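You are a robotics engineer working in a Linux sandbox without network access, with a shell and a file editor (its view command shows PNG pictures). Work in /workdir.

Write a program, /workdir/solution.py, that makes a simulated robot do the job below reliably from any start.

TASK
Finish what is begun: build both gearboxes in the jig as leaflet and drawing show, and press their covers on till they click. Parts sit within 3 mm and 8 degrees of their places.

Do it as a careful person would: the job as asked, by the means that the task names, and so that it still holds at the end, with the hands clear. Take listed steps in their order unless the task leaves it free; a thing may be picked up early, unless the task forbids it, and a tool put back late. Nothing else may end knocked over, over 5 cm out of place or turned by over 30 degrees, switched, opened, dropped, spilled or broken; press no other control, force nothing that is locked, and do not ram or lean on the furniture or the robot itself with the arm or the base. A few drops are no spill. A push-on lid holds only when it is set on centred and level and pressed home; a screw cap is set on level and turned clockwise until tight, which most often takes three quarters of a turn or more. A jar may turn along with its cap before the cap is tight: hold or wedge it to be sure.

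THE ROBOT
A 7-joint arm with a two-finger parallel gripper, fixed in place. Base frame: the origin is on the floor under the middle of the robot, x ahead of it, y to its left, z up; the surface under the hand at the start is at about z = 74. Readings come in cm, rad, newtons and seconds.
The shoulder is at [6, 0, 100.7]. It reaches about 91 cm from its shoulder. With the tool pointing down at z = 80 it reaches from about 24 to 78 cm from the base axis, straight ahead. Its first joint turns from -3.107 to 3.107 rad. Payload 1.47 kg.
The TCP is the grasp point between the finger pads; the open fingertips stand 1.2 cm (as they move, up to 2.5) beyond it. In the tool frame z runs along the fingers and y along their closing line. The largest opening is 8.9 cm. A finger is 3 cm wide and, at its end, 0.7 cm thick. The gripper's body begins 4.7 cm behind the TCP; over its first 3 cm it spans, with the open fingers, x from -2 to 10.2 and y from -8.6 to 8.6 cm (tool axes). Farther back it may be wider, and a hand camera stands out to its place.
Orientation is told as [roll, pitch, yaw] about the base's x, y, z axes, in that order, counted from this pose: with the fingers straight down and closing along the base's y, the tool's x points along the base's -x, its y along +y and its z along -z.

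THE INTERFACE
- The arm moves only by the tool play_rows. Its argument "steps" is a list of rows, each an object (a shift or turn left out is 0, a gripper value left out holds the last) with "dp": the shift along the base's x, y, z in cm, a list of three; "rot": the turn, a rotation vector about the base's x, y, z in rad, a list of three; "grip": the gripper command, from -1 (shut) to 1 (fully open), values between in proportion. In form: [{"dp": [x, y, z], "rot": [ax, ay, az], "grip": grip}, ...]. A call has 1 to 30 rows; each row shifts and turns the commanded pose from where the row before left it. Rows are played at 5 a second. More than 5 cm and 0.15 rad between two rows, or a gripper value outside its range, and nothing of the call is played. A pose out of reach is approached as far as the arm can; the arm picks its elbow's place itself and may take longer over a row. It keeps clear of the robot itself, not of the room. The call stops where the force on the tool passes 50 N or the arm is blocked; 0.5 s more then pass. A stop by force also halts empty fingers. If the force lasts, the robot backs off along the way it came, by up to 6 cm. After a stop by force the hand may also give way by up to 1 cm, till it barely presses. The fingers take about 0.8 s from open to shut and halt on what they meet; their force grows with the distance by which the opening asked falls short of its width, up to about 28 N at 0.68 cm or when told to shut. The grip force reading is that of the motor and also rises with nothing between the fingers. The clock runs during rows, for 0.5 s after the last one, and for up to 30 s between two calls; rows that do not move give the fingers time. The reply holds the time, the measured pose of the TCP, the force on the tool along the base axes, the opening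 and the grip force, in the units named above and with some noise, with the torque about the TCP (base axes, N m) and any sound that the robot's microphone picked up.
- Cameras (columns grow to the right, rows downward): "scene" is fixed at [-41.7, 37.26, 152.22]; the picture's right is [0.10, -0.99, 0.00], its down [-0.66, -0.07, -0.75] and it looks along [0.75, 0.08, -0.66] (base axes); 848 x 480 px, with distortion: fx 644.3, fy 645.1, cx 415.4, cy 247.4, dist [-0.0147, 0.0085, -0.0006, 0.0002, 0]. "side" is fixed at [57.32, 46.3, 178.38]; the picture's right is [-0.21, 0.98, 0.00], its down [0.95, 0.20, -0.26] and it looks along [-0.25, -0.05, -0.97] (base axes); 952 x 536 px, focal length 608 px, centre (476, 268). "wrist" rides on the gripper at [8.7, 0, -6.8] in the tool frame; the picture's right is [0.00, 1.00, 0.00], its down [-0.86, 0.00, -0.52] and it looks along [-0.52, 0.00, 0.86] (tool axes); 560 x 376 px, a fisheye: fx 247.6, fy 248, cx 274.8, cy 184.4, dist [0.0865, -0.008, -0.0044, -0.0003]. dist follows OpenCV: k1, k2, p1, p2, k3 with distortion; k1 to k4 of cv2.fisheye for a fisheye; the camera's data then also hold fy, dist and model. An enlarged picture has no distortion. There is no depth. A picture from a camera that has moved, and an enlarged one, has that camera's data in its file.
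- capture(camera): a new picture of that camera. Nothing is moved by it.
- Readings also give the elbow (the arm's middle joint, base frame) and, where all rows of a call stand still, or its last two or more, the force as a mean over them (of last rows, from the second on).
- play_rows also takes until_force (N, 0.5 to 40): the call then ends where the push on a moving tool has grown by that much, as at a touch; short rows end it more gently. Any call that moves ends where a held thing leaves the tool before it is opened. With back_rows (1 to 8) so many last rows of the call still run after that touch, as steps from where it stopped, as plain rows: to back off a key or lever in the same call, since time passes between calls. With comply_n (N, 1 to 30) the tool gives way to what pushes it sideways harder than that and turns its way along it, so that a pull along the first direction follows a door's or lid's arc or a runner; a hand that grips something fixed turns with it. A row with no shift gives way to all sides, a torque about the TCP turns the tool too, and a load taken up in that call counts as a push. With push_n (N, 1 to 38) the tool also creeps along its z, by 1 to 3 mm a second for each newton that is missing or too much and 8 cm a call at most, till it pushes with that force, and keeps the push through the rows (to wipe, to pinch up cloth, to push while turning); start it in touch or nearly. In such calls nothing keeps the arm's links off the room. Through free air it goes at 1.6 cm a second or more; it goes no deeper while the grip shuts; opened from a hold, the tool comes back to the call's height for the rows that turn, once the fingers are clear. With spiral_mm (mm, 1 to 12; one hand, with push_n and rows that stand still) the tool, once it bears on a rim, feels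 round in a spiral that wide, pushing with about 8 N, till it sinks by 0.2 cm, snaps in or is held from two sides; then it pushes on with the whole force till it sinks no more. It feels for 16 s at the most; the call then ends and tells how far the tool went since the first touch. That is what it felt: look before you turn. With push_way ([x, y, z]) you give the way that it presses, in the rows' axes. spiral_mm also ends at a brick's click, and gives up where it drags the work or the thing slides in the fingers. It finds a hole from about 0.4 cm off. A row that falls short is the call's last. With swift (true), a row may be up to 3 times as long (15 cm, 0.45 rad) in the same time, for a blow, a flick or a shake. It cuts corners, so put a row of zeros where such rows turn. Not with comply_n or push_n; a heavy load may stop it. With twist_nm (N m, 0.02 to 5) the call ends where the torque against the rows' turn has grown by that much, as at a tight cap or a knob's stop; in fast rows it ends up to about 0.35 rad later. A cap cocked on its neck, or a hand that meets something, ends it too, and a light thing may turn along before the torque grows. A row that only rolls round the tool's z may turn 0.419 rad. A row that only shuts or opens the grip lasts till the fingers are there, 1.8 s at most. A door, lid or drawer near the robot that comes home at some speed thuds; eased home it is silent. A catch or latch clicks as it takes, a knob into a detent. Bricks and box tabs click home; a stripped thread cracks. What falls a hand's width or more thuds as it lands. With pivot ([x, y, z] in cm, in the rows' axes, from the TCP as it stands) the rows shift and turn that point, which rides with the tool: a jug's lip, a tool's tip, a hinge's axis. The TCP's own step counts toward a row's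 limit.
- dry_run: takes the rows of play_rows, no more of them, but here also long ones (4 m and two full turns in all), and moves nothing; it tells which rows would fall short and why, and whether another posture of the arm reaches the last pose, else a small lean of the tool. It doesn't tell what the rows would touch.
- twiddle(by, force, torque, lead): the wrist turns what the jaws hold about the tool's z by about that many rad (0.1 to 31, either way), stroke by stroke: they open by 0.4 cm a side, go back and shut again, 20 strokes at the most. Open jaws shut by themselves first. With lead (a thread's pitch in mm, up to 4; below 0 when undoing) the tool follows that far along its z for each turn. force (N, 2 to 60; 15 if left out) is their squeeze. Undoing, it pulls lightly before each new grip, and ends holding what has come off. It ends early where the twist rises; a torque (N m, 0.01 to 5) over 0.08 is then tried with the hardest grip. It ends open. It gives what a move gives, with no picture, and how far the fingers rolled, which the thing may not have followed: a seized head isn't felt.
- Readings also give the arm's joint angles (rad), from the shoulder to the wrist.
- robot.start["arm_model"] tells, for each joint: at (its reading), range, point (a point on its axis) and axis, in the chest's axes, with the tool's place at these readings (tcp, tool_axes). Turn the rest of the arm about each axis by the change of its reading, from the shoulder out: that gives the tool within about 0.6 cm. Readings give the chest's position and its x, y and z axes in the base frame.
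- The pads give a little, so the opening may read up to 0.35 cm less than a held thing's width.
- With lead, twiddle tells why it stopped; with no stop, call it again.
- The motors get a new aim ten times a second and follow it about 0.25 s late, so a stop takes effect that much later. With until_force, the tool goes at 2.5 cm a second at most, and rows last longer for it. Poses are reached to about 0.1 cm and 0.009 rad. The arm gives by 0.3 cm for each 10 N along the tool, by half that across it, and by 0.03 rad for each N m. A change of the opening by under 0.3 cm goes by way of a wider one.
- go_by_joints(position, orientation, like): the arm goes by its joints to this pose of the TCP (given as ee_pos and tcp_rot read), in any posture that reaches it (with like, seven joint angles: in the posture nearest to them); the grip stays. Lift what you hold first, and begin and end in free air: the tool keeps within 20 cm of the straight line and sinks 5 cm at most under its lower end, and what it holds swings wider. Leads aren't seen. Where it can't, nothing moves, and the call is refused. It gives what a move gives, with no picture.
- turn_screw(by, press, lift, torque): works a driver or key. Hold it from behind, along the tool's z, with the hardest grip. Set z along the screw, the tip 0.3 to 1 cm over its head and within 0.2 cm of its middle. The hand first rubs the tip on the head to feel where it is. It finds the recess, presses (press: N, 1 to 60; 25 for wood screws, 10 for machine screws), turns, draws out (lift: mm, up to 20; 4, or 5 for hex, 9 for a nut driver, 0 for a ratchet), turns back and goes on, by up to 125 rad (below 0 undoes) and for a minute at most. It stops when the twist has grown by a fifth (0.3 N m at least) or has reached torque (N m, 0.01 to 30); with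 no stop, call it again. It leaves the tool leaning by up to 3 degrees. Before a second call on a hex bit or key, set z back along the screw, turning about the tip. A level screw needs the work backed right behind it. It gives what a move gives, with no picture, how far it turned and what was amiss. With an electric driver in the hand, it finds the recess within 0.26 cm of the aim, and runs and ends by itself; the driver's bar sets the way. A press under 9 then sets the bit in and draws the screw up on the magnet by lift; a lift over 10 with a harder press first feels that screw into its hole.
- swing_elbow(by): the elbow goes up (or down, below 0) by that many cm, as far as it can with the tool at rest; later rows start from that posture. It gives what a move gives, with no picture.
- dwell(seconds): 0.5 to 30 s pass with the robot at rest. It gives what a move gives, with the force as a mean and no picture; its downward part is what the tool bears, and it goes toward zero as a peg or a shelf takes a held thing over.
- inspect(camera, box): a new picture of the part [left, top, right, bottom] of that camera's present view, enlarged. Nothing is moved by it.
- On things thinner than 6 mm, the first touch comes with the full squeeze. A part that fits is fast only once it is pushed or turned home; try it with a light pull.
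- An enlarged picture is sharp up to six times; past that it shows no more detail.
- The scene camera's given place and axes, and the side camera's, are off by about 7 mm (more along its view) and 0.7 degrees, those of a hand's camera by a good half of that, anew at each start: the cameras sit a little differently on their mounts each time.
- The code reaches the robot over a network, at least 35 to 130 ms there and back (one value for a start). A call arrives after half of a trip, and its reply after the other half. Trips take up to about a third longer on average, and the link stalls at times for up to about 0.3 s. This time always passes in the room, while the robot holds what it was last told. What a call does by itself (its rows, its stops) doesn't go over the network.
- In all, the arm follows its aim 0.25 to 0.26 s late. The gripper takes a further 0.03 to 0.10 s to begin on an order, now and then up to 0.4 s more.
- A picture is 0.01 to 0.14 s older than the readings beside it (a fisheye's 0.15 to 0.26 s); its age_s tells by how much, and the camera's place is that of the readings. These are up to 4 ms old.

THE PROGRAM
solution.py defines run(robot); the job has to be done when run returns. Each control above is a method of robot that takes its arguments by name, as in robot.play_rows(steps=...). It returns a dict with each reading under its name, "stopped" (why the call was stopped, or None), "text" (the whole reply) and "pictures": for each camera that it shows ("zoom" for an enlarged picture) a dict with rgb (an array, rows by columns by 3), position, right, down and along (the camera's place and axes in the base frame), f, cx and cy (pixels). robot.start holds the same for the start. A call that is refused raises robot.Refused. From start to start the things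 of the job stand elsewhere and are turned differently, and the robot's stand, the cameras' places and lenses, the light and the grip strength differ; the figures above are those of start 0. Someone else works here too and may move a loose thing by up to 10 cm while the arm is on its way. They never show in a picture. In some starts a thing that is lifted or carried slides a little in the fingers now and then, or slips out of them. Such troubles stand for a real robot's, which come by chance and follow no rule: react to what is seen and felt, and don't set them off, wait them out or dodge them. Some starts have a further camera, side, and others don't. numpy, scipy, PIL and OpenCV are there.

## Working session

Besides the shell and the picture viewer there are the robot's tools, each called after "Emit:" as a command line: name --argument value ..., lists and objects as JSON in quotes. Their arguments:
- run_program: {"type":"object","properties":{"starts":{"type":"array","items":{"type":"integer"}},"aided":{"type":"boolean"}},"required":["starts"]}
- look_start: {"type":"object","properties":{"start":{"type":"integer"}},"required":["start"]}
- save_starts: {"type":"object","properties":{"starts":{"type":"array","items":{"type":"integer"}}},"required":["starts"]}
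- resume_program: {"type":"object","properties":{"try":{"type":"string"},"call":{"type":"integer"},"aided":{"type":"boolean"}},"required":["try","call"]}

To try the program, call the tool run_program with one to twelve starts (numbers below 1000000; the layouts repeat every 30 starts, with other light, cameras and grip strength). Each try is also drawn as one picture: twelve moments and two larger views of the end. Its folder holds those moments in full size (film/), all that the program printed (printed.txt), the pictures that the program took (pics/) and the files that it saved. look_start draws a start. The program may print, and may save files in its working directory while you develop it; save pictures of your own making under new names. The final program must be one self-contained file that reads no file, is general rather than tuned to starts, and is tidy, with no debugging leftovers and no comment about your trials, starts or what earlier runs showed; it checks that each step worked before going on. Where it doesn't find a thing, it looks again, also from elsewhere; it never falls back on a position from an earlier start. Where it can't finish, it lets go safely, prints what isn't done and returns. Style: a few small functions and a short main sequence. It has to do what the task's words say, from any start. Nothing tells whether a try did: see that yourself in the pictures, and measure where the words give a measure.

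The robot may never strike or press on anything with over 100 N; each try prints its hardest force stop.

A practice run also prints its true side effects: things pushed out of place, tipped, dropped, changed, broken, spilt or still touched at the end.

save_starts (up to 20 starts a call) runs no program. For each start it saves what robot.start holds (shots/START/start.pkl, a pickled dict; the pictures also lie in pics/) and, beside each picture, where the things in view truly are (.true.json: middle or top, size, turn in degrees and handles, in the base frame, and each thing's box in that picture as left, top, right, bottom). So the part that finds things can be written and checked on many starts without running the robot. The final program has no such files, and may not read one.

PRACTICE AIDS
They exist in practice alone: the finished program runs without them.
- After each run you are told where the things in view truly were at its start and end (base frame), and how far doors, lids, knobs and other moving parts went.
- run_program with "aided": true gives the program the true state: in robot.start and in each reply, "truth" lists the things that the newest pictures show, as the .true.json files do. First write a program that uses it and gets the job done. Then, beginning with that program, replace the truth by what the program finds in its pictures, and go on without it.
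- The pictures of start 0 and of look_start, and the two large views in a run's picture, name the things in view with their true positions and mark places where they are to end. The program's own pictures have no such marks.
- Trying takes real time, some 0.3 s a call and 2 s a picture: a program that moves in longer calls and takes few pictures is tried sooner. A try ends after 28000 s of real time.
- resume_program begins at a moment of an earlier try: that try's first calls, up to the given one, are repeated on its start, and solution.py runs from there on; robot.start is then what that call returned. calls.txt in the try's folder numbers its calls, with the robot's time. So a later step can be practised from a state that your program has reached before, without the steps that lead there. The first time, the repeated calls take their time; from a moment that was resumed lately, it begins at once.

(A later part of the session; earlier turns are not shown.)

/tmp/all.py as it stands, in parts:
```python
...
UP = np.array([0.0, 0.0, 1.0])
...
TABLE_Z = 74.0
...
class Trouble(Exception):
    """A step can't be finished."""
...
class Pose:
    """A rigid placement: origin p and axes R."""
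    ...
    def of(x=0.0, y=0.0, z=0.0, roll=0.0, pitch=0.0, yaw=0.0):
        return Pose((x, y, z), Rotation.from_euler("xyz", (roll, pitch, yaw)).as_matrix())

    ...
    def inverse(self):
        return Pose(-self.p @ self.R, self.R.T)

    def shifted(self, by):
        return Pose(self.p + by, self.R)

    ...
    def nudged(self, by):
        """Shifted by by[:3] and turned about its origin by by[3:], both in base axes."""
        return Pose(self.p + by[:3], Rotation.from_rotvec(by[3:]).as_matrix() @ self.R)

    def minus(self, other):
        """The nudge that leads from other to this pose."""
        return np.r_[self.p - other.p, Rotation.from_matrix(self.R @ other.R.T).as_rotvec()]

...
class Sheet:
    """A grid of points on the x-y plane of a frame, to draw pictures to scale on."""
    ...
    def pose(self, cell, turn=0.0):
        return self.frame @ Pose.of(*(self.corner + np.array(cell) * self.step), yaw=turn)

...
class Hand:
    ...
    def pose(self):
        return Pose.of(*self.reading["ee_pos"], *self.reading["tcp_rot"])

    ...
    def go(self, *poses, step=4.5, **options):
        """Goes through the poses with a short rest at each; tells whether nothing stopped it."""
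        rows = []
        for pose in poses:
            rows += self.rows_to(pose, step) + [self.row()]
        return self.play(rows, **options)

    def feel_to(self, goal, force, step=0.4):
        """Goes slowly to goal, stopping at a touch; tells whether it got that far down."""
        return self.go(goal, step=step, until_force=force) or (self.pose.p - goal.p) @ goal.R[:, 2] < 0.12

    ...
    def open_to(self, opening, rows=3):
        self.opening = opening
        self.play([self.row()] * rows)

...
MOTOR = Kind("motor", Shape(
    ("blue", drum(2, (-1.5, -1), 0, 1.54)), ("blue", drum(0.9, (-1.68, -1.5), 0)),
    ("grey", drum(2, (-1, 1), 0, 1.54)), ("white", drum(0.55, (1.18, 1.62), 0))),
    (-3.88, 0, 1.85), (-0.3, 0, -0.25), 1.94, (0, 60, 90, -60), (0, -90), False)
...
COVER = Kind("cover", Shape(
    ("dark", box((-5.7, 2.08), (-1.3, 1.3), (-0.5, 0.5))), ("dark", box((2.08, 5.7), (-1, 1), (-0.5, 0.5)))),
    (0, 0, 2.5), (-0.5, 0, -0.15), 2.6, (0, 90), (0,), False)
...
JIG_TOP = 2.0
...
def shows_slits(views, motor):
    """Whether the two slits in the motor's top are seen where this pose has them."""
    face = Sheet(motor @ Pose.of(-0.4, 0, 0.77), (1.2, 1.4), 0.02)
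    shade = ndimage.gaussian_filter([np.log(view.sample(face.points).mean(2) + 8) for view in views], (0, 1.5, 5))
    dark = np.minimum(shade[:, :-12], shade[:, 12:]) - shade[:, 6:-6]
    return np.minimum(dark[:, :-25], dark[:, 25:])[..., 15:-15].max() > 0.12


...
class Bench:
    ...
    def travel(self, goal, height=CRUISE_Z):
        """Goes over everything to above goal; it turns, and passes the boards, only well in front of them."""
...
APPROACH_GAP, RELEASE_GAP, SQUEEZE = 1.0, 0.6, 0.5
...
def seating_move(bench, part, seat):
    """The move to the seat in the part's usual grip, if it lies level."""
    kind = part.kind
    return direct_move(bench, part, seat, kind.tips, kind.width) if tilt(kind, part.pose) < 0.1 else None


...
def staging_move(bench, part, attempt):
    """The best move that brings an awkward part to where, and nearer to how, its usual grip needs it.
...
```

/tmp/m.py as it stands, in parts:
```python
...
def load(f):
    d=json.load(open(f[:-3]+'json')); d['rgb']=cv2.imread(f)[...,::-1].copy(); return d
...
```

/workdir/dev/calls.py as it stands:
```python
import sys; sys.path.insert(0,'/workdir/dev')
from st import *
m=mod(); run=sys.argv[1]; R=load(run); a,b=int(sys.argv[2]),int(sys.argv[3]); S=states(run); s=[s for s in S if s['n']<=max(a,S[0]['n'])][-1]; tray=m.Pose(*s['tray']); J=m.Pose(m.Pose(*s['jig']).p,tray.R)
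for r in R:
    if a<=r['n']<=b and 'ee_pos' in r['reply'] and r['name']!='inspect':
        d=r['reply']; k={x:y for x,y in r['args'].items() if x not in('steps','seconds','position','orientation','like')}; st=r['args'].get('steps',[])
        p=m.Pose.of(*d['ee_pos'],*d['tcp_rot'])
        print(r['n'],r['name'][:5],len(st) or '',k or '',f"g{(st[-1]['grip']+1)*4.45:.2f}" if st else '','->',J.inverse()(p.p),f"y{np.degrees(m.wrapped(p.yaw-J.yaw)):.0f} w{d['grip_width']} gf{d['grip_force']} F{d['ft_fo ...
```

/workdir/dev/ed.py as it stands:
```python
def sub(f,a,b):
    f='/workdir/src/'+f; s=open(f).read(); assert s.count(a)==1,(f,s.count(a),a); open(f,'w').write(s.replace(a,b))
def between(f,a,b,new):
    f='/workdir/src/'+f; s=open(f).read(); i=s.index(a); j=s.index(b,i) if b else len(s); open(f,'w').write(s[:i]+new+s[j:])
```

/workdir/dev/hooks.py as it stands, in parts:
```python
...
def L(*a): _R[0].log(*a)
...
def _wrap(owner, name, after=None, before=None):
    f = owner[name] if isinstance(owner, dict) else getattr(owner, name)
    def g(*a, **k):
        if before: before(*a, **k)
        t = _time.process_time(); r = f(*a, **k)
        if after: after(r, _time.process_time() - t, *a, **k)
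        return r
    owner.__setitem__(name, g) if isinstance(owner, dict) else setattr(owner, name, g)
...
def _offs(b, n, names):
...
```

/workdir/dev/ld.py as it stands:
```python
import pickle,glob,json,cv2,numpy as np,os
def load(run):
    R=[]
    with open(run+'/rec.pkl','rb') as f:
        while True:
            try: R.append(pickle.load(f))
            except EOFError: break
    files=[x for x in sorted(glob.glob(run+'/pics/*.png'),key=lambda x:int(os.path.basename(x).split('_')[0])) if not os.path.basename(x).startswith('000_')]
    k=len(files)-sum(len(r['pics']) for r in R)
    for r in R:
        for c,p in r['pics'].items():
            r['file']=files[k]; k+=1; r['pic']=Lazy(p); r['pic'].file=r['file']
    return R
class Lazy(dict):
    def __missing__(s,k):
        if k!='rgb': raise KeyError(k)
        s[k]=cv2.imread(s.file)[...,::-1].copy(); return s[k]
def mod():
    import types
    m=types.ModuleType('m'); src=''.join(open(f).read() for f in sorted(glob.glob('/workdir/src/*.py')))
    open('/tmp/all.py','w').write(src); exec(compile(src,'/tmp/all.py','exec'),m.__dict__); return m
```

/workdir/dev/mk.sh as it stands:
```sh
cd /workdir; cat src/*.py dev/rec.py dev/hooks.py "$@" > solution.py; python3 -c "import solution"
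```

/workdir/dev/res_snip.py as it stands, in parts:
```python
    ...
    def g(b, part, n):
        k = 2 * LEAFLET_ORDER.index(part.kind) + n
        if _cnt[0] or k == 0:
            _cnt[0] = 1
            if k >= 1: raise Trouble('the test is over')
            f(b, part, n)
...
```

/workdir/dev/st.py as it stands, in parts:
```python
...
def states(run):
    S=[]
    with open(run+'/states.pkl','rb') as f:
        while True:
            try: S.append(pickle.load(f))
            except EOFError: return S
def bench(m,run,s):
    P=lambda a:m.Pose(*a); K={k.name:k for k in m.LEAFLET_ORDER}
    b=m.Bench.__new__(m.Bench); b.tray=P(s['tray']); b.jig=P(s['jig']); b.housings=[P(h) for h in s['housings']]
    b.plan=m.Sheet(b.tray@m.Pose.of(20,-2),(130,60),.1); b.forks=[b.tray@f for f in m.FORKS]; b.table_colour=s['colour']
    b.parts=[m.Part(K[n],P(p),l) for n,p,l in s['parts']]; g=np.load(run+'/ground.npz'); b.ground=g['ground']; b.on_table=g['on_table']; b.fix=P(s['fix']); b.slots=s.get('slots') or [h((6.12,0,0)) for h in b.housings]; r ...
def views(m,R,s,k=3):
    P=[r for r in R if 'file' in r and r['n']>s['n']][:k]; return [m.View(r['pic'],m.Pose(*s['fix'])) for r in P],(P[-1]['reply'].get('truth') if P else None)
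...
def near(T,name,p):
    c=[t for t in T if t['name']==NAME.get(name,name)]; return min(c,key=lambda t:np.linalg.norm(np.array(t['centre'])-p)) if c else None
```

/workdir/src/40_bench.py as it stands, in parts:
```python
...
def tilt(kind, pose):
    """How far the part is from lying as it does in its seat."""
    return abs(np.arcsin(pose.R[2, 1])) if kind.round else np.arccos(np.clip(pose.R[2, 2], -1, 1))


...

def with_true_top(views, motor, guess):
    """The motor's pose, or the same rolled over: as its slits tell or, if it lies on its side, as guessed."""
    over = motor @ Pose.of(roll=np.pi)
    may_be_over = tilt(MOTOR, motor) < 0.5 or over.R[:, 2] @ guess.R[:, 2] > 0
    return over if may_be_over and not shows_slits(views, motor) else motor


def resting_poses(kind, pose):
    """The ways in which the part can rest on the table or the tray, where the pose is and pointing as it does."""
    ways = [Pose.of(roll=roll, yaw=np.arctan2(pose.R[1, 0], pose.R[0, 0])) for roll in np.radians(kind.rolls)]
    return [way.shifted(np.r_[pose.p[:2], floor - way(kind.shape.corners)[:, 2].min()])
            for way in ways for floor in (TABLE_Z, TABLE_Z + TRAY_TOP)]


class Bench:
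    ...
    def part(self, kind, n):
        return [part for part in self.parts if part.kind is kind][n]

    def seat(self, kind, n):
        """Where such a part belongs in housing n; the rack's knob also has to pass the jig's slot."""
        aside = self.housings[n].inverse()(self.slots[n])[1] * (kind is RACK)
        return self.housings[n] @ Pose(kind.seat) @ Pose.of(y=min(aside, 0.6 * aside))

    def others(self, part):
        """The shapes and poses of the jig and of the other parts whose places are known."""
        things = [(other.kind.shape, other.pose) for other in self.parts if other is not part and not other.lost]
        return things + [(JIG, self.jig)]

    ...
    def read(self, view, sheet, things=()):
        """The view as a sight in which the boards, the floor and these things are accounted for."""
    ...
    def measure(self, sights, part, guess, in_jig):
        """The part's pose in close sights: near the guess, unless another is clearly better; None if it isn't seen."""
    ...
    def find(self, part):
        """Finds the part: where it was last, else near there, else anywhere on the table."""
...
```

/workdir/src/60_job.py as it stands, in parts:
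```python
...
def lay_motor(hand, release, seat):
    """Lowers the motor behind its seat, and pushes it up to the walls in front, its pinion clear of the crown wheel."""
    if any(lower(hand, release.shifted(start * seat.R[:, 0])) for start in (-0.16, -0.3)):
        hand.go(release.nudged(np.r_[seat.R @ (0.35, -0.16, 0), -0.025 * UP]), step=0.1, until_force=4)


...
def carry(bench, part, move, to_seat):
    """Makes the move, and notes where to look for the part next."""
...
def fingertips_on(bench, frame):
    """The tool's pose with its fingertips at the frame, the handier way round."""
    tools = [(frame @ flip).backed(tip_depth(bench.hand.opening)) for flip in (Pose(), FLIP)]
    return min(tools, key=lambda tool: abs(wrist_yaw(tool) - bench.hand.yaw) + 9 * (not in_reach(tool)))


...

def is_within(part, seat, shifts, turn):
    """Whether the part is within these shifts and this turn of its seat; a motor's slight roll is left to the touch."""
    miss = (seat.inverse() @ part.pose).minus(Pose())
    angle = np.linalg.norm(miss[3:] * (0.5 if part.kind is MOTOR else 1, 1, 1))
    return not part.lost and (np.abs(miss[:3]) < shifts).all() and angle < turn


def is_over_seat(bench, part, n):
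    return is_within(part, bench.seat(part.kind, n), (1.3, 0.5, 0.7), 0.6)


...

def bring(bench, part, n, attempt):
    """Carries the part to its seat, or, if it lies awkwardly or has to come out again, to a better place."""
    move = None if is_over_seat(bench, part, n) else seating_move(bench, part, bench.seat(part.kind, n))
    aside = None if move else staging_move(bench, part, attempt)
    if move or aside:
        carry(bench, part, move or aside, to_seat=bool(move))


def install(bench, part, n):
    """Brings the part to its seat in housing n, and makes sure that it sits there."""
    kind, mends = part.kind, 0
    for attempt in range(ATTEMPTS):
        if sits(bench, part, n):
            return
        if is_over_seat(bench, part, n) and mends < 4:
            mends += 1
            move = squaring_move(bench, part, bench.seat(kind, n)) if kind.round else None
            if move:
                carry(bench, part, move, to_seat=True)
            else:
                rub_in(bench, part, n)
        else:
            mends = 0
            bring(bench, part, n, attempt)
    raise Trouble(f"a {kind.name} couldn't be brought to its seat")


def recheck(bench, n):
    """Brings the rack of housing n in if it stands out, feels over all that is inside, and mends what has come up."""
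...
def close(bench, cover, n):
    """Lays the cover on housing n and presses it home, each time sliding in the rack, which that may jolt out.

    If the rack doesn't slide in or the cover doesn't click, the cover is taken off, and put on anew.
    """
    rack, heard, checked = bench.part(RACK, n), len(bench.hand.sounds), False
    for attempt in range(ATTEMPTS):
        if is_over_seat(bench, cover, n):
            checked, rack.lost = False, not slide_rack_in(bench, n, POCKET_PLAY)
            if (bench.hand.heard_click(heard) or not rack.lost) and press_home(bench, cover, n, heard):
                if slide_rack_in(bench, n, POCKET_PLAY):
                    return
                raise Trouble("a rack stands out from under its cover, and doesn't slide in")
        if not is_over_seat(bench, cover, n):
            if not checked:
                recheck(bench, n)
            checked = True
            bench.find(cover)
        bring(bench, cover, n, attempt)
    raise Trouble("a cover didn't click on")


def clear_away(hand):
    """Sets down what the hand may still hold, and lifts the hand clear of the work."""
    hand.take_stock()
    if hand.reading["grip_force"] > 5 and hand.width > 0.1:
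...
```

View /workdir/v/a.jpg

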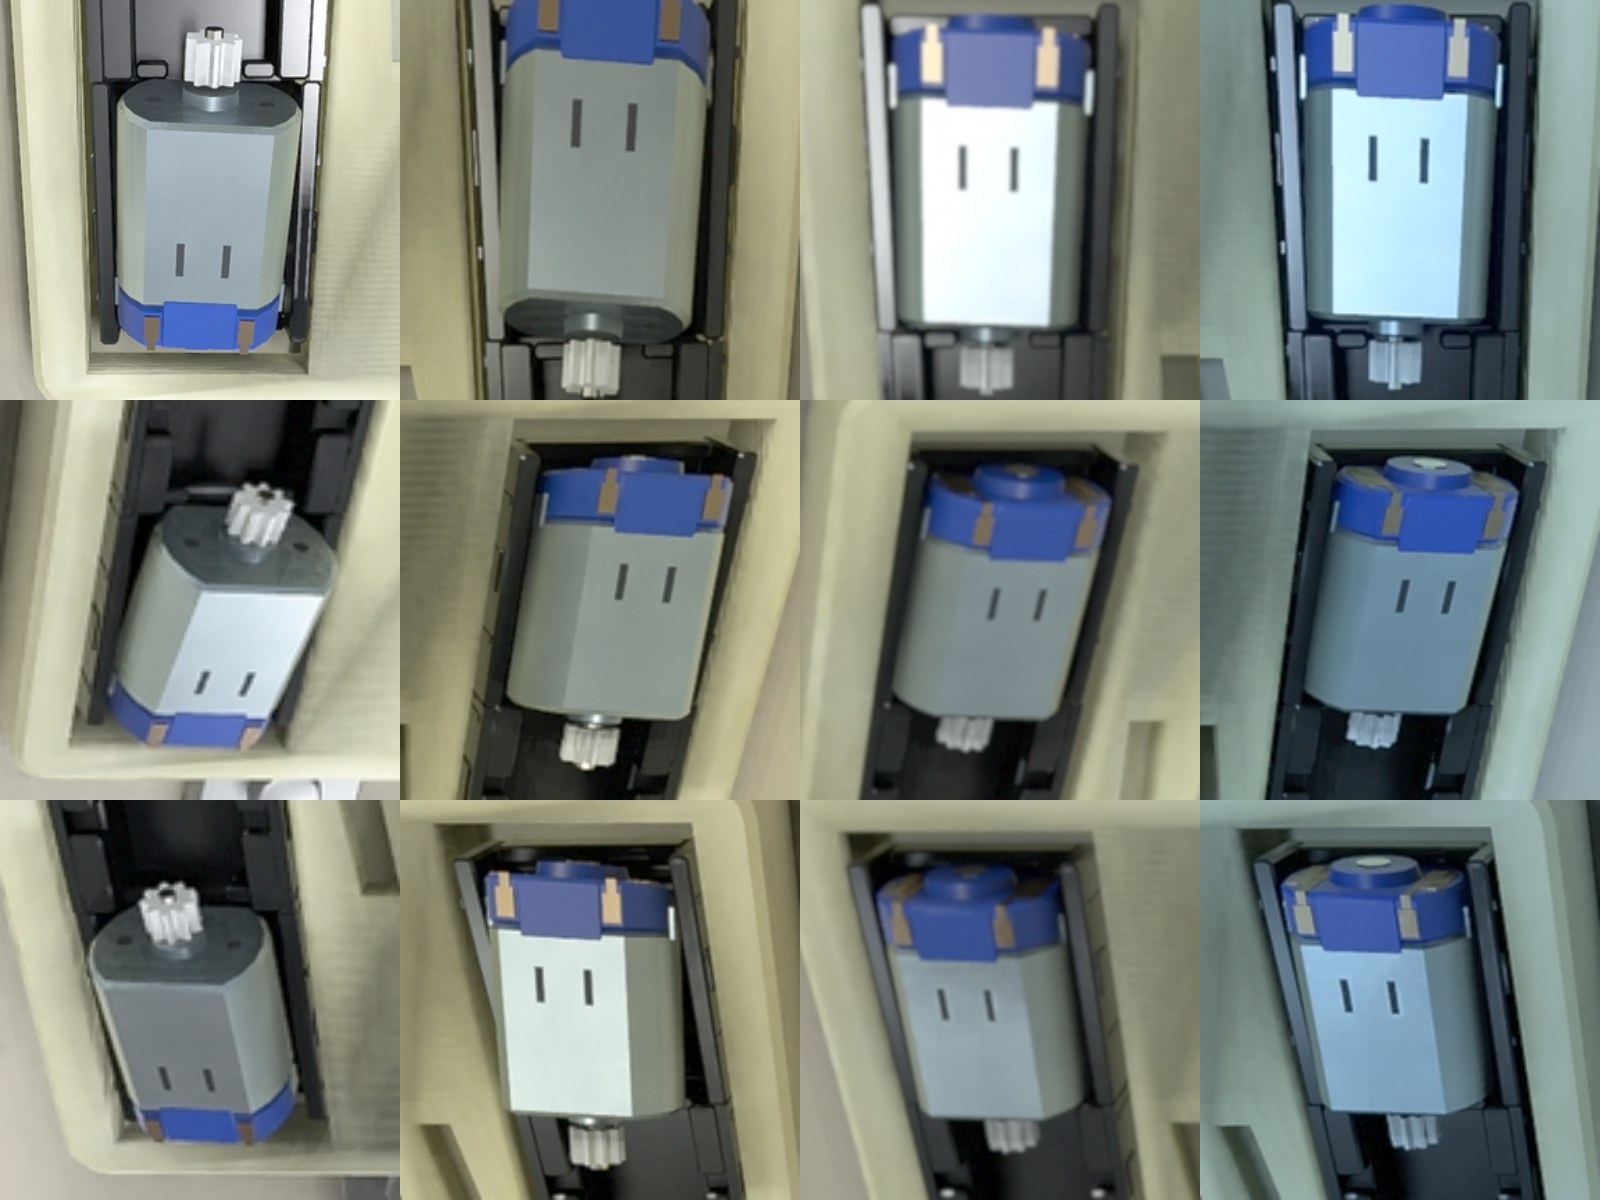

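```bash
cd /workdir && python3 dev/calls.py runs/043_start95 670 730 | cut -c1-150 | awk 'NR<=24 || NR>=28'; python3 - <<'E'
import sys; sys.path.insert(0,'/workdir/dev')
from st import *
m=mod(); run='runs/043_start95'; R=load(run); S=states(run)
s=[s for s in S if s['n']>=660 and s['kind']=='carry'][0]; b=bench(m,run,s); p=b.parts[s['part']].pose
e=[x for x in S if x['n']<s['n']][-1]; V,T=views(m,R,e); t=near(T,'cover',p.p); print(p.p,np.degrees(p.yaw),t,(t['centre']-p.p)@p.R)
E
```

```text
670 play_ 2  g3.60 -> [ -5.7  -10.54   4.86] y-100 w3.59 gf0.0 F[0.5, 0.9, -0.1] 
671 play_ 6 {'until_force': 5} g3.60 -> [ -5.66 -10.59   3.11] y-100 w3.59 gf0.0 F[0.2, 0.1, 0.1] 
672 play_ 4  g3.60 -> [ -5.63 -10.8    2.78] y-100 w3.59 gf0.0 F[-0.8, -0.5, -0.3] 
673 play_ 5  g2.10 -> [ -5.63 -10.79   2.79] y-100 w2.64 gf13.1 F[0.1, -0.2, 0.0] 
674 play_ 4 {'until_force': 15} g2.10 -> [ -5.67 -10.75   3.92] y-100 w2.64 gf12.9 F[-0.3, -0.3, -1.0] 
675 play_ 20  g2.10 -> [-0.06 -2.27  6.5 ] y-0 w2.64 gf13.0 F[0.7, 0.0, -0.6] 
676 play_ 2  g2.10 -> [-0.08 -2.22  6.01] y-0 w2.64 gf13.3 F[0.0, 0.1, -0.3] 
677 play_ 2 {'until_force': 5} g2.10 -> [-0.15 -2.2   5.89] y-0 w2.64 gf12.9 F[0.6, -0.2, -0.2] 
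678 play_ 4  g2.10 -> [-0.04 -2.11  5.6 ] y-0 w2.64 gf12.4 F[0.2, -0.5, -0.7] 
679 play_ 4  g2.10 -> [-0.13 -2.13  5.6 ] y-0 w2.64 gf12.7 F[-0.8, 0.1, 0.1] 
680 play_ 4 {'until_force': 5} g2.10 -> [-0.21 -2.13  5.22] y-0 w2.64 gf13.1 F[0.1, -0.3, 0.0] 
681 play_ 3  g3.20 -> [-0.21 -2.13  5.22] y0 w3.2 gf0.0 F[-0.4, -0.7, 1.2] 
682 play_ 4  g3.20 -> [-0.2  -2.1   6.58] y0 w3.2 gf0.1 F[0.3, -0.4, -0.1] 
685 play_ 6  g0.10 -> [10.42 -1.65  6.13] y0 w0.0 gf22.9 F[0.9, -1.0, -0.2] 
686 play_ 2  g0.10 -> [10.55 -1.85  4.6 ] y0 w0.0 gf22.2 F[-0.2, -0.2, 0.3] 
687 play_ 4 {'until_force': 4} g0.10 -> [10.63 -1.68  3.47] y0 w0.0 gf22.3 F[0.0, -0.1, -1.0] 
688 play_ 8 {'until_force': 4} g0.10 -> [ 8.97 -1.89  3.5 ] y0 w0.0 gf22.3 F[-0.1, -1.3, -0.5] 
689 play_ 10 {'until_force': 4} g0.10 -> [ 8.24 -1.81  3.54] y0 w0.0 gf22.6 F[2.0, -3.0, -0.3] 
690 play_ 2  g0.10 -> [ 8.61 -1.79  3.67] y0 w0.0 gf22.8 F[-0.6, -1.0, -0.4] 
691 play_ 6  g0.10 -> [ 8.45 -6.42 16.08] y0 w0.0 gf22.7 F[0.6, 0.0, 0.7] 
692 go_by    -> [ 8.61 -6.45 15.99] y-0 w0.0 gf22.8 F[0.5, -0.3, -0.3] 
693 play_ 6  g0.10 -> [15.03 -2.12  7.65] y-0 w0.0 gf22.8 F[0.0, -0.5, 1.7] 
694 dwell    -> [15.01 -2.11  7.69] y0 w0.0 gf22.9 F[0.4, 0.6, 0.2] 
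700 play_ 7  g0.80 -> [-0.31 -2.21  6.98] y0 w0.8 gf0.0 F[-0.4, -0.6, -0.6] 
704 play_ 4  g0.80 -> [-3.03 -2.36  6.94] y0 w0.8 gf0.1 F[-0.1, -0.7, 0.0] 
705 play_ 2  g0.80 -> [-3.01 -2.34  6.34] y0 w0.8 gf0.1 F[-0.3, 0.6, -0.4] 
706 play_ 21 {'until_force': 20} g0.80 -> [-3.1  -1.94  5.53] y-0 w0.8 gf0.1 F[-1.0, -0.6, 1.8] stopped in row 15: the force on the tool changed b
707 play_ 2  g0.80 -> [-3.27 -2.12  6.86] y-0 w0.8 gf0.1 F[-0.2, 0.9, 0.8] 
708 play_ 5  g0.80 -> [ 4.03 -2.3   6.82] y-0 w0.8 gf0.1 F[0.5, 0.4, -0.4] 
709 play_ 2  g0.80 -> [ 4.02 -2.28  6.29] y-0 w0.8 gf0.1 F[-0.8, -0.6, -0.5] 
710 play_ 21 {'until_force': 20} g0.80 -> [ 3.83 -2.06  5.5 ] y0 w0.8 gf0.3 F[0.1, -0.9, 1.3] stopped in row 17: the force on the tool changed b
711 play_ 2  g0.80 -> [ 4.   -2.13  6.93] y0 w0.8 gf0.1 F[-0.2, -0.8, 0.8] 
712 play_ 4  g0.80 -> [-0.12 -2.27  6.88] y0 w0.8 gf0.1 F[-0.5, -0.9, 0.1] 
713 play_ 2  g0.80 -> [-0.21 -2.15  6.35] y0 w0.8 gf0.1 F[0.4, -1.0, -0.3] 
714 play_ 21 {'until_force': 30} g0.80 -> [ 0.   -2.03  5.51] y0 w0.8 gf0.1 F[-0.6, -0.3, 2.6] stopped in row 19: the force on the tool changed b
715 play_ 2  g0.80 -> [-0.17 -2.18  6.81] y0 w0.8 gf0.0 F[-0.4, -0.8, 1.1] 
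716 play_ 4  g3.60 -> [ 0.39 -2.29  9.47] y0 w3.59 gf0.0 F[-0.9, 0.8, 0.4] 
717 play_ 2  g3.60 -> [ 0.47 -2.39  6.89] y0 w3.59 gf0.1 F[0.1, -0.2, -0.3] 
718 play_ 6 {'until_force': 5} g3.60 -> [ 0.38 -2.12  5.35] y0 w3.59 gf0.5 F[0.3, 1.2, 3.2] 
719 play_ 4  g3.60 -> [ 0.48 -2.28  4.73] y-0 w3.59 gf0.6 F[-0.4, 0.7, -0.1] 
720 play_ 4  g3.60 -> [ 0.48 -2.28  4.73] y-0 w3.59 gf0.4 F[0.7, 0.4, -0.1] 
721 play_ 4  g3.60 -> [ 0.54 -2.22  4.72] y-0 w3.59 gf0.0 F[0.1, -0.2, 0.2] 
722 play_ 4  g3.60 -> [ 0.62 -2.12  4.72] y0 w3.59 gf0.0 F[-0.2, 0.5, 0.7] 
723 play_ 4  g3.60 -> [ 0.47 -2.17  4.64] y0 w3.59 gf0.1 F[0.1, 0.7, 0.2] 
724 play_ 4  g3.60 -> [ 0.47 -2.17  4.64] y0 w3.59 gf0.1 F[-0.7, 0.3, 0.2] 
725 play_ 4  g3.60 -> [ 0.48 -2.2   4.69] y0 w3.59 gf0.1 F[-0.6, -0.7, -0.1] 
726 play_ 4  g3.60 -> [ 0.6  -2.2   4.84] y0 w3.59 gf0.1 F[-0.6, 0.3, 0.3] 
727 play_ 4  g3.60 -> [ 0.54 -2.18  4.78] y0 w3.59 gf0.0 F[0.0, -0.4, -0.5] 
728 play_ 5  g2.10 -> [ 0.54 -1.84  5.12] y0 w2.13 gf2.2 F[2.5, 2.6, 4.0] 
729 play_ 3  g3.60 -> [ 0.54 -1.84  5.13] y0 w3.61 gf0.1 F[-0.4, 0.1, -0.3] 
730 play_ 4  g3.60 -> [ 0.59 -2.22  6.24] y0 w3.61 gf0.0 F[-0.2, 0.3, -0.7] 
[32.78 21.22 74.5 ] -145.17109227660526 {'name': 'housing cover', 'centre': [32.9, 21.3, 74.5], 'size': [11.4, 2.6, 1.0], 'yaw': -145.0, 'tilt': 0, 'foot_top_z': [74.0, 75.0]} [-0.14  0.01  0.  ]
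```

```bash
cd /workdir && grep -h "SLID 0 0.5\|SLID 1 0.5" runs/03[678]*/log.txt runs/043*/log.txt | grep -o "cov([^)]*)" | awk 'NR%1==0' | tr '\n' ' ' | cut -c1-3000
```

```text
cov(0.10,0.00,z2.6,0d) cov(0.00,0.00,z2.5,0d) cov(0.30,0.20,z2.5,2d) cov(0.00,0.00,z2.8,0d) cov(0.00,0.00,z2.5,0d) cov(0.00,0.00,z2.6,0d) cov(0.00,0.00,z2.5,0d) cov(0.07,0.07,z2.6,0d) cov(0.00,0.00,z2.5,0d) cov(0.07,-0.07,z2.6,0d) cov(0.00,0.00,z2.5,0d) cov(0.07,0.07,z2.6,0d) cov(0.00,0.00,z2.5,0d) cov(0.00,0.00,z2.6,0d) cov(0.00,0.00,z2.5,0d) cov(0.00,0.00,z2.6,1d) cov(0.00,0.00,z2.5,1d) cov(0.00,0.00,z2.6,0d) cov(0.00,0.00,z2.5,0d) cov(0.00,0.00,z2.6,0d) cov(0.00,0.00,z2.5,0d) cov(-0.14,-0.14,z2.6,0d) cov(0.00,0.00,z2.6,0d) cov(0.00,0.00,z2.5,0d) cov(0.00,0.00,z2.6,-1d) cov(0.00,0.00,z2.5,0d) cov(0.07,-0.07,z2.6,0d) cov(0.00,0.00,z2.5,0d) cov(0.00,0.00,z2.6,0d) cov(0.00,0.00,z2.5,0d) cov(0.00,0.00,z2.6,-1d) cov(0.00,0.00,z2.5,-1d) cov(0.00,0.00,z2.6,0d) cov(0.00,0.00,z2.5,0d) cov(0.00,0.00,z2.6,0d) cov(0.00,0.00,z2.5,0d) cov(0.00,0.00,z2.6,0d) cov(0.00,0.00,z2.5,0d) cov(0.00,0.00,z2.6,0d) cov(0.00,0.00,z2.5,0d) cov(0.00,0.00,z2.6,0d) cov(0.00,0.00,z2.5,0d) cov(0.00,0.00,z2.6,-1d) cov(0.00,0.00,z2.5,0d) cov(0.00,0.00,z2.6,0d) cov(0.00,0.00,z2.5,0d) cov(0.00,0.00,z2.6,0d) cov(0.00,0.00,z2.5,0d) cov(0.00,0.00,z2.6,0d) cov(0.00,0.00,z2.5,0d) cov(0.07,-0.07,z2.6,-1d) cov(0.00,0.00,z2.5,-1d) cov(0.00,0.00,z2.6,0d) cov(0.00,0.00,z2.5,0d) cov(-0.07,0.07,z2.6,0d) cov(0.00,0.00,z2.5,0d) cov(0.00,0.00,z2.6,0d) cov(0.00,0.00,z2.5,0d) cov(0.00,0.00,z2.6,0d) cov(0.00,0.00,z2.5,0d) cov(0.07,0.07,z2.6,0d) cov(0.00,0.00,z2.5,0d) cov(-0.07,-0.07,z2.6,0d) cov(0.00,0.00,z2.5,1d) cov(0.00,0.00,z2.6,0d) cov(0.00,0.00,z2.5,0d) cov(0.00,0.00,z2.6,0d) cov(0.00,0.00,z2.5,0d) cov(0.00,0.00,z2.6,-1d) cov(0.00,0.00,z2.5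,-1d) cov(0.00,0.00,z2.6,0d) cov(0.00,0.00,z2.5,0d) cov(0.07,-0.07,z2.6,0d) cov(0.00,0.00,z2.5,0d) cov(0.00,0.00,z2.6,0d) cov(0.00,0.00,z2.5,0d) cov(0.00,0.00,z2.6,0d) cov(0.00,0.00,z2.5,0d) cov(0.00,0.00,z2.6,0d) cov(0.00,0.00,z2.5,0d) cov(0.00,0.00,z2.6,0d) cov(0.00,0.00,z2.5,0d) cov(0.00,0.00,z2.6,0d) cov(0.00,0.00,z2.5,0d) cov(0.14,-0.00,z2.6,0d) cov(0.00,0.00,z2.5,0d) cov(0.00,0.00,z2.6,0d) cov(0.00,0.00,z2.5,0d) cov(-0.00,0.10,z2.6,0d) cov(0.00,0.00,z2.5,0d) cov(0.07,0.07,z2.6,0d) cov(0.00,0.00,z2.5,1d) cov(0.00,0.00,z2.6,-1d) cov(0.00,0.00,z2.5,-1d) cov(0.00,0.00,z2.6,0d) cov(0.00,0.00,z2.5,0d) cov(0.00,0.10,z2.6,0d) cov(0.00,0.00,z2.5,0d) cov(0.35,0.07,z2.5,2d) cov(0.42,1.13,z3.3,-4d) cov(0.42,0.42,z2.6,5d) cov(0.35,0.50,z2.6,6d) cov(0.57,0.71,z2.6,8d) cov(0.49,0.78,z2.6,9d) cov(0.64,0.92,z2.6,10d) cov(0.78,0.78,z2.6,9d) cov(0.85,0.71,z2.6,9d) cov(0.92,0.92,z2.6,10d) cov(1.06,0.92,z2.6,11d) cov(1.13,0.99,z2.6,11d) cov(1.27,0.99,z2.6,10d) cov(1.27,0.99,z2.6,11d) cov(1.41,0.71,z2.6,8d) cov(1.13,0.85,z2.6,9d) cov(1.20,0.92,z2.6,10d) cov(1.20,0.78,z2.6,8d) cov(0.99,0.99,z2.6,10d) cov(0.92,0.78,z2.6,10d) cov(1.13,0.99,z2.6,11d) cov(1.13,0.99,z2.6,11d) cov(-0.07,-0.07,z2.6,0d) cov(0.00,0.00,z2.5,0d) cov(0.00,0.00,z2.6,0d) cov(0.00,0.00,z2.5,0d) cov(0.00,0.00,z2.6,0d) cov(0.00,0.00,z2.5,0d) cov(0.00,0.00,z2.6,0d) cov(0.00,0.00,z2.5,0d) cov(0.07,-0.07,z2.6,0
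```

```bash
cd /workdir && cat > /tmp/e5.py <<'E'
import sys; sys.path.insert(0,'/workdir/dev')
from ed import *
sub('60_job.py','hand.go(release.nudged(np.r_[seat.R @ (0.35, -0.16, 0), -0.025 * UP]), step=0.1, until_force=4)','hand.go(release.shifted(seat.R @ (0.35, -0.12, 0)), step=0.1, until_force=4)')
between('40_bench.py','def with_true_top(','def resting_poses(','''def with_true_roll(views, motor, guess):
    """The motor's pose, upright if its slits show; else upside down, or on its side the way round that was guessed."""
    upright, over = (motor @ Pose.of(roll=roll) for roll in (np.arctan2(-motor.R[2, 1], motor.R[2, 2]), np.pi))
    if shows_slits(views, upright):
        return upright
    return over if tilt(MOTOR, motor) < 0.5 or over.R[:, 2] @ guess.R[:, 2] > 0 else motor


''')
sub('40_bench.py','with_true_top(views','with_true_roll(views')
between('60_job.py','def is_within(','def is_over_seat(','''def is_within(part, seat, shifts, turn):
    """Whether the part is within these shifts of its seat and within this turn."""
    miss = (seat.inverse() @ part.pose).minus(Pose())
    return not part.lost and (np.abs(miss[:3]) < shifts).all() and np.linalg.norm(miss[3:]) < turn


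''')
between('60_job.py','def bring(','def install(','''def bring(bench, part, n, attempt, take_out):
    """Carries the part to its seat, or, if it lies awkwardly or is to be taken out, to a better place."""
    move = None if take_out else seating_move(bench, part, bench.seat(part.kind, n))
    aside = None if move else staging_move(bench, part, attempt)
    if move or aside:
        carry(bench, part, move or aside, to_seat=bool(move))


''')
sub('60_job.py','''            mends = 0
            bring(bench, part, n, attempt)''','''            mends = 0
            bring(bench, part, n, attempt, take_out=is_over_seat(bench, part, n))''')
sub('60_job.py','''        if not is_over_seat(bench, cover, n):
            if not checked:
                recheck(bench, n)
            checked = True
            bench.find(cover)
        bring(bench, cover, n, attempt)
''','''        bench.find(cover)
        on_jig = cover.pose.p[2] > TABLE_Z + JIG_TOP - 0.3
        if checked or on_jig:
            bring(bench, cover, n, attempt, take_out=on_jig)
        else:
            recheck(bench, n)
        checked = not on_jig
''')
E
python3 /tmp/e5.py; awk 'length>120{print FILENAME": "FNR}' src/*.py; python3 - <<'E'
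import sys; sys.path.insert(0,'/workdir/dev')
from st import *
m=mod()
for run,a in (('runs/043_start96',97),('runs/043_start96',113),('runs/043_start98',133),('runs/043_start100',136),('runs/043_start100',150),('runs/043_start104',131)):
    R=load(run); s=[s for s in states(run) if s['n']>=a and s['kind']=='examine'][0]; V,T=views(m,R,s); g=m.Pose(*s['guess']); b=bench(m,run,s); part=b.parts[s['part']]; part.askew=True
    k=part.kind; reach=k.shape.radius+1.7; sheet=m.Sheet(m.Pose(g.p,b.tray.R),(2*reach,2*reach),.03)
    S=[b.read(v,sheet,b.others(part)) for v in V]; p=b.measure(S,part,g,True); q=m.with_true_roll(V,p,g)
    n=np.argmin([np.linalg.norm(b.seat(k,n).p-p.p) for n in (0,1)]); seat=b.seat(k,n)
    f=lambda p:(seat.inverse()@p).minus(m.Pose())*(1,1,1,57,57,57)
    print(run[-3:],near(T,'motor',g.p)['tilt'],f(p),f(q))
E
python3 dev/resume.py runs/043_start95 715 12 1 && bash dev/mk.sh dev/res_snip.py
```

```text
t96 14 [  0.19  -0.05   0.29  83.93 -15.74  12.09] [  0.19  -0.05   0.29  -0.26 -18.01  -1.63]
t96 0 [-0.18  0.02 -0.14  1.88  0.72 -0.16] [-0.18  0.02 -0.14  0.    0.72 -0.15]
t98 14 [  0.13  -0.03   0.34  88.52 -13.8    9.01] [  0.13  -0.03   0.34  -0.39 -14.55  -3.04]
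100 0 [ 0.19 -0.18  0.03 48.89 -2.13 -0.74] [ 0.19 -0.18  0.03 -0.02 -1.58 -1.51]
100 0 [  0.05  -0.04  -0.01 -88.45  -1.94  -4.18] [ 0.05 -0.04 -0.01 -0.05 -3.9  -1.47]
104 0 [  0.12  -0.04   0.06 -49.18  -0.11  -4.18] [ 0.12 -0.04  0.06 -0.06 -1.79 -3.64]
state of call 715 carry 33020
```

Emit:
resume_program --try "043_start95" --call 715 --aided true

```text
start 95: the program ran to its end; ended at 1285 s after 182 calls; force stops 0; side effects: none; picture: runs/044_start95/film.png
truly, at the start (base frame, cm): housing half middle [46.6, 26.6, 75.4], turned -45.0 degrees; can motor middle [18.8, 50.4, 74.8], turned -120.0 degrees; crown wheel middle [29.5, 49.1, 75.6], turned -45.0 degrees; stop pawl middle [32.6, 46.0, 75.5], turned -45.0 degrees; step wheel middle [35.7, 42.9, 75.6], turned -45.0 degrees; cam wheel middle [38.8, 39.8, 75.6], turned -45.0 degrees; slide rack middle [55.9, 15.4, 74.3], turned -173.0 degrees; housing half middle [43.4, 23.5, 75.4], turned -45.0 degrees; can motor middle [29.4, 27.7, 74.8], turned 47.0 degrees; crown wheel middle [26.0, 45.6, 75.6], turned -45.0 degrees; stop pawl middle [29.1, 42.5, 75.5], turned -45.0 degrees; step wheel middle [32.2, 39.4, 75.6], turned -45.0 degrees; cam wheel middle [35.3, 36.3, 75.6], turned -45.0 degrees; slide rack middle [47.2, 6.4, 74.3], turned 31.0 degrees; housing cover middle [32.9, 21.3, 74.5], turned -145.0 degrees; housing cover middle [36.9, 10.7, 74.5], turned -65.0 degrees
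truly, at the end (base frame, cm): housing half middle [46.6, 26.5, 75.4], turned -45.0 degrees; can motor middle [40.9, 26.0, 75.9], turned -45.0 degrees; crown wheel middle [45.3, 27.7, 75.8], turned -46.0 degrees; stop pawl middle [46.7, 26.3, 75.7], turned -45.0 degrees; step wheel middle [43.0, 23.8, 75.8], turned -45.0 degrees; cam wheel middle [47.5, 25.6, 75.8], turned -45.0 degrees; slide rack middle [49.6, 23.4, 75.4], turned -45.0 degrees; housing half middle [43.5, 23.3, 75.4], turned -45.0 degrees; can motor middle [43.9, 29.2, 75.9], turned -47.0 degrees; crown wheel middle [42.3, 24.5, 75.8], turned -46.0 degrees; stop pawl middle [43.6, 23.1, 75.7], turned -44.0 degrees; step wheel middle [46.0, 27.0, 75.8], turned -45.0 degrees; cam wheel middle [44.3, 22.4, 75.8], turned -45.0 degrees; slide rack middle [46.5, 20.3, 75.4], turned -46.0 degrees; housing cover middle [43.8, 23.1, 76.5], turned -45.0 degrees; housing cover middle [36.9, 10.7, 74.5], turned -65.0 degrees
Stopped, as a cover wasn't found. Not done: cover 1, cover 2
```

```bash
cd /workdir; cut -c1-175 runs/044_start95/log.txt | grep -v "housing \[" | head -70
```

```text
[0 1009s] install cover 0
[13 1022s]   rack seen 0 [-0.57 -1.  ] h0.27 rac(-0.07,0.00,z1.4,1d)
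[15 1022s]   SLID 0 0.5 h0.34 rac(-0.07,-0.14,z1.4,0d) cov(0.35,0.21,z2.5,2d) => h0.27 rac(-0.07,0.00,z1.4,1d)
[18 1030s]    # stopped in row 15: the force on the tool changed by as much as was asked; the commanded pose now lies on the row's line, as far along as the tool got  [] [43.1
[22 1037s]    # stopped in row 16: the force on the tool changed by as much as was asked; the commanded pose now lies on the row's line, as far along as the tool got  [] [41.2
[26 1044s]    # stopped in row 16: the force on the tool changed by as much as was asked; the commanded pose now lies on the row's line, as far along as the tool got  [] [46.0
[30 1052s]    # stopped in row 20: the force on the tool changed by as much as was asked; the commanded pose now lies on the row's line, as far along as the tool got  [] [43.1
[31 1053s]   PRESS FAILED []
[40 1062s]   measure cover [-0.89  1.33  2.11] y-177 tilt 73 like 0.28 3s err 0.6 z2.5 t1
[40 1062s] STAGE cover  w 1.00 pick [-0.98  1.16  2.66] y-179 [-17.   0.] release [-15.58   8.55   2.02] y-179 [0. 5.] tilt 90
[46 1084s]    # stopped in row 5: the held thing left the tool; the commanded pose is now the measured one  [] [45.37, 24.21, 79.41] 0.31
[48 1087s]   PICK FAILED 2.06 1.0000000000000002
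[48 1087s]   DROPPED cover [-0.89  1.33  2.11] y-177
[57 1096s]   measure cover NONE 2s
[57 1096s] SWEEP [24.] -5
[61 1103s]   EXAMINE lost cover [ 0.26 22.3   1.  ] y180
[61 1103s]   EXAMINE lost cover [-10.3   22.27   1.  ] y-180
[70 1115s]   measure cover NONE 2s
[70 1115s] SWEEP [-9 12 33 54] -7
[86 1135s]   EXAMINE lost cover [-1.07  2.09  1.  ] y-180
[95 1149s]   measure cover NONE 2s
[95 1149s]   EXAMINE lost cover [11.09 29.02  1.  ] y38
[95 1149s]   EXAMINE lost cover [11.09 29.02  1.  ] y38
[95 1149s] SWEEP [-19  -2  15  32  49  66] 0
[119 1180s]   EXAMINE lost cover [-0.36  2.55  1.  ] y180
[128 1197s]   measure cover NONE 2s
[128 1197s]   EXAMINE lost cover [ 5.07 22.13  1.  ] y-178
[128 1197s]   EXAMINE lost cover [-13.84  22.16   1.  ] y0
[137 1215s]   measure cover NONE 1s
[137 1215s] SWEEP [-14   5  24  43  62] -13
[143 1227s]   unwind [1.059, -0.131, 0.016, 2.389, -0.002, 0.883, -1.279]
[159 1242s]   EXAMINE lost cover [-22.16  22.49   1.  ] y0
[168 1258s]   measure cover NONE 2s
[168 1258s]   EXAMINE lost cover [10.45 22.49  1.  ] y-180
[168 1258s]   EXAMINE lost cover [-17.09  22.47   1.  ] y-179
[170 1268s]   unwind [0.367, 0.023, -0.127, 2.217, 0.005, 0.901, -2.117]
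[179 1280s]   measure cover NONE 2s
[180 1285s] end 63
```

```bash
cd /workdir && cat > /tmp/e6.py <<'E'
import sys; sys.path.insert(0,'/workdir/dev')
from ed import *
between('60_job.py','def bring(','def install(','''def bring(bench, part, n, attempt):
    """Carries the part to its seat, or, if it lies awkwardly or has to come out again, to a better place."""
    move = None if is_over_seat(bench, part, n) else seating_move(bench, part, bench.seat(part.kind, n))
    aside = None if move else staging_move(bench, part, attempt)
    if move or aside:
        carry(bench, part, move or aside, to_seat=bool(move))


''')
sub('60_job.py','bring(bench, part, n, attempt, take_out=is_over_seat(bench, part, n))','bring(bench, part, n, attempt)')
between('60_job.py','''        bench.find(cover)
        on_jig''','''    raise Trouble("a cover didn't click on")''','''        if is_over_seat(bench, cover, n):
            line_up(bench, cover)
        else:
            if not checked:
                recheck(bench, n)
            checked = True
            bench.find(cover)
        bring(bench, cover, n, attempt)
''')
sub('60_job.py','''def is_within(''','''def line_up(bench, cover):
    """Shuts the fingers on a loose cover from well outside, which brings it into line with the housing under it."""
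    hand = bench.hand
    hand.opening = COVER.width + 1.8
    tool = fingertips_on(bench, cover.pose @ Pose.of(z=-0.1))
    if bench.travel(tool) and hand.feel_to(tool, 4):
        hand.open_to(COVER.width - SQUEEZE, rows=5)
        hand.open_to(COVER.width + APPROACH_GAP)
    hand.go(hand.aim.shifted(2 * UP))


def is_within(''')
E
python3 /tmp/e6.py; awk 'length>120{print FILENAME": "FNR}' src/*.py; diff src_bak_1345/60_job.py src/60_job.py; cat >> dev/hooks.py <<'E'
_wrap(_G, 'line_up', lambda r, t, b, c: L('  LINED UP', *[_offs(b, n, ['housing cover']) for n in (0, 1)]))
E
bash dev/mk.sh dev/res_snip.py
```

```text
39,42c39,42
< def lay_motor(hand, release, ahead):
<     """Lowers the motor behind its seat, and pushes it up to the walls in front of it."""
<     if any(lower(hand, release.shifted(start * ahead)) for start in (-0.16, -0.3)):
<         hand.go(release.shifted(0.35 * ahead), step=0.1, until_force=4)
---
> def lay_motor(hand, release, seat):
>     """Lowers the motor behind its seat, and pushes it up to the walls in front, its pinion clear of the crown wheel."""
>     if any(lower(hand, release.shifted(start * seat.R[:, 0])) for start in (-0.16, -0.3)):
>         hand.go(release.shifted(seat.R @ (0.35, -0.12, 0)), step=0.1, until_force=4)
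50d49
<     ahead = move.goal.R[:, 0]
52c51
<         lay_motor(hand, release, ahead)
---
>         lay_motor(hand, release, move.goal)
54c53
<         lower(hand, release.shifted(-0.06 * ahead), 0.45)
---
>         lower(hand, release.shifted(-0.06 * move.goal.R[:, 0]), 0.45)
156a156,166
> def line_up(bench, cover):
>     """Shuts the fingers on a loose cover from well outside, which brings it into line with the housing under it."""
>     hand = bench.hand
>     hand.opening = COVER.width + 1.8
>     tool = fingertips_on(bench, cover.pose @ Pose.of(z=-0.1))
>     if bench.travel(tool) and hand.feel_to(tool, 4):
>         hand.open_to(COVER.width - SQUEEZE, rows=5)
>         hand.open_to(COVER.width + APPROACH_GAP)
>     hand.go(hand.aim.shifted(2 * UP))
> 
> 
158c168
<     """Whether the part is within these shifts of its seat and within this turn; a motor's roll is left to the touch."""
---
>     """Whether the part is within these shifts of its seat and within this turn."""
160,161c170
<     angle = np.arccos(min(1, part.pose.R[:, 0] @ seat.R[:, 0])) if part.kind is MOTOR else np.linalg.norm(miss[3:])
<     return not part.lost and (np.abs(miss[:3]) < shifts).all() and angle < turn
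---
>     return not part.lost and (np.abs(miss[:3]) < shifts).all() and np.linalg.norm(miss[3:]) < turn
172c181
<     part.askew = placed and not down and part.kind is RACK
---
>     part.askew = placed and not down and part.kind in (MOTOR, RACK)
230c239,241
<         if not is_over_seat(bench, cover, n):
---
>         if is_over_seat(bench, cover, n):
>             line_up(bench, cover)
>         else:
```

Emit:
resume_program --try "043_start95" --call 715 --aided true

```text
start 95: the program ran to its end; ended at 1359 s after 278 calls; force stops 0; side effects: none; picture: runs/045_start95/film.png
truly, at the start (base frame, cm): housing half middle [46.6, 26.6, 75.4], turned -45.0 degrees; can motor middle [18.8, 50.4, 74.8], turned -120.0 degrees; crown wheel middle [29.5, 49.1, 75.6], turned -45.0 degrees; stop pawl middle [32.6, 46.0, 75.5], turned -45.0 degrees; step wheel middle [35.7, 42.9, 75.6], turned -45.0 degrees; cam wheel middle [38.8, 39.8, 75.6], turned -45.0 degrees; slide rack middle [55.9, 15.4, 74.3], turned -173.0 degrees; housing half middle [43.4, 23.5, 75.4], turned -45.0 degrees; can motor middle [29.4, 27.7, 74.8], turned 47.0 degrees; crown wheel middle [26.0, 45.6, 75.6], turned -45.0 degrees; stop pawl middle [29.1, 42.5, 75.5], turned -45.0 degrees; step wheel middle [32.2, 39.4, 75.6], turned -45.0 degrees; cam wheel middle [35.3, 36.3, 75.6], turned -45.0 degrees; slide rack middle [47.2, 6.4, 74.3], turned 31.0 degrees; housing cover middle [32.9, 21.3, 74.5], turned -145.0 degrees; housing cover middle [36.9, 10.7, 74.5], turned -65.0 degrees
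truly, at the end (base frame, cm): housing half middle [46.6, 26.5, 75.4], turned -45.0 degrees; can motor middle [40.6, 26.3, 75.9], turned -45.0 degrees; crown wheel middle [45.3, 27.7, 75.8], turned -46.0 degrees; stop pawl middle [46.7, 26.3, 75.7], turned -45.0 degrees; cam wheel middle [47.5, 25.6, 75.8], turned -45.0 degrees; slide rack middle [49.6, 23.4, 75.4], turned -45.0 degrees; housing half middle [43.3, 23.7, 75.4], turned -45.0 degrees; can motor middle [43.9, 29.2, 75.9], turned -47.0 degrees; step wheel middle [46.0, 27.0, 75.8], turned -45.0 degrees; slide rack middle [46.3, 20.7, 75.4], turned -45.0 degrees; housing cover middle [43.3, 23.7, 76.5], turned -45.0 degrees; housing cover middle [36.9, 10.7, 74.5], turned -65.0 degrees; gearbox drawing middle [74.6, 26.8, 87.3], turned -45.0 degrees
Stopped, as the test is over. Not done: cover 2
```

```bash
cd /workdir; cut -c1-150 runs/045_start95/log.txt | grep -v "housing \[\|# stopped in row\|  felt " | head -50
```

```text
[0 1009s] install cover 0
[13 1022s]   rack seen 0 [-0.18 -1.  ] h-0.01 rac(-0.07,0.00,z1.4,0d)
[15 1022s]   SLID 0 0.5 h0.34 rac(-0.07,-0.14,z1.4,0d) cov(0.35,0.21,z2.5,2d) => h-0.01 rac(-0.07,0.00,z1.4,0d)
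[31 1052s]   PRESS FAILED []
[40 1060s]   LINED UP h-0.01 cov(0.28,-0.14,z2.5,0d) h0.26 
[40 1060s] STAGE cover  w 2.60 pick [-0.52  2.12  2.13] y-180 [0. 0.] release [-15.58   8.55   0.15] y-180 [0. 0.] tilt 0
[95 1135s]   measure cover [-15.3    8.66   0.36] y-180 tilt 1 like 0.85 0s err 0.2 z0.5 t0
[132 1184s]   rack seen 0 [-0.95 -1.  ] h0.06 rac(-0.14,0.07,z1.4,2d)
[134 1184s]   SLID 0 0.5 h0.06 rac(-0.14,0.07,z1.4,2d) cov(-0.21,-0.07,z2.8,0d) => h0.06 rac(-0.14,0.07,z1.4,2d)
[138 1192s]   PRESS FAILED []
[147 1199s]   LINED UP h-0.08 cov(0.07,-0.07,z2.6,0d) h0.26 
[147 1199s] STAGE cover  w 2.60 pick [-0.18  2.23  2.57] y-180 [0. 0.] release [-15.58   8.55   0.25] y-180 [0. 0.] tilt 0
[179 1240s]   rack seen 0 [-0.97 -1.  ] h-0.08 rac(0.00,0.07,z1.4,1d)
[181 1240s]   SLID 0 0 h-0.08 rac(0.00,0.07,z1.4,1d) => h-0.08 rac(0.00,0.07,z1.4,1d)
[223 1294s]   measure cover [-15.4    8.54   0.3 ] y-180 tilt 2 like 0.85 0s err 0.2 z0.5 t0
[254 1335s]   rack seen 0 [-0.98 -1.  ] h0.06 rac(-0.07,0.00,z1.4,1d)
[256 1335s]   SLID 0 0.5 h0.06 rac(-0.07,0.00,z1.4,1d) cov(-0.07,-0.07,z2.6,0d) => h0.06 rac(-0.07,0.00,z1.4,1d)
[260 1343s]   pressed ['heard: snap']
[273 1357s]   rack seen 0 [-0.88 -1.  ] h-0.08 rac(-0.07,0.00,z1.4,0d)
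[275 1357s]   SLID 0 0.5 h0.13 rac(0.00,0.07,z1.4,1d) cov(0.00,0.00,z2.5,0d) => h-0.08 rac(-0.07,0.00,z1.4,0d)
[276 1358s] end 11
```

```bash
cd /workdir && cat src/*.py > solution.py && python3 -c "import solution" && awk 'length>120{print FNR}' solution.py; python3 -m pyflakes solution.py 2>&1 | head; grep -n "open(\|pickle\|truth\|print(" solution.py; wc -l solution.py; cp solution.py dev/final_1725.py; rm -rf runs/043*/pics runs/044*/pics runs/045*/pics
```

```text
python3.13: No module named pyflakes
1360:        print("Both gearboxes are built, and their covers have clicked on.")
1362:        print(f"Stopped, as {trouble}. Not done:", ", ".join(f"{kind.name} {n + 1}" for kind, n in steps))
1363 solution.py
```

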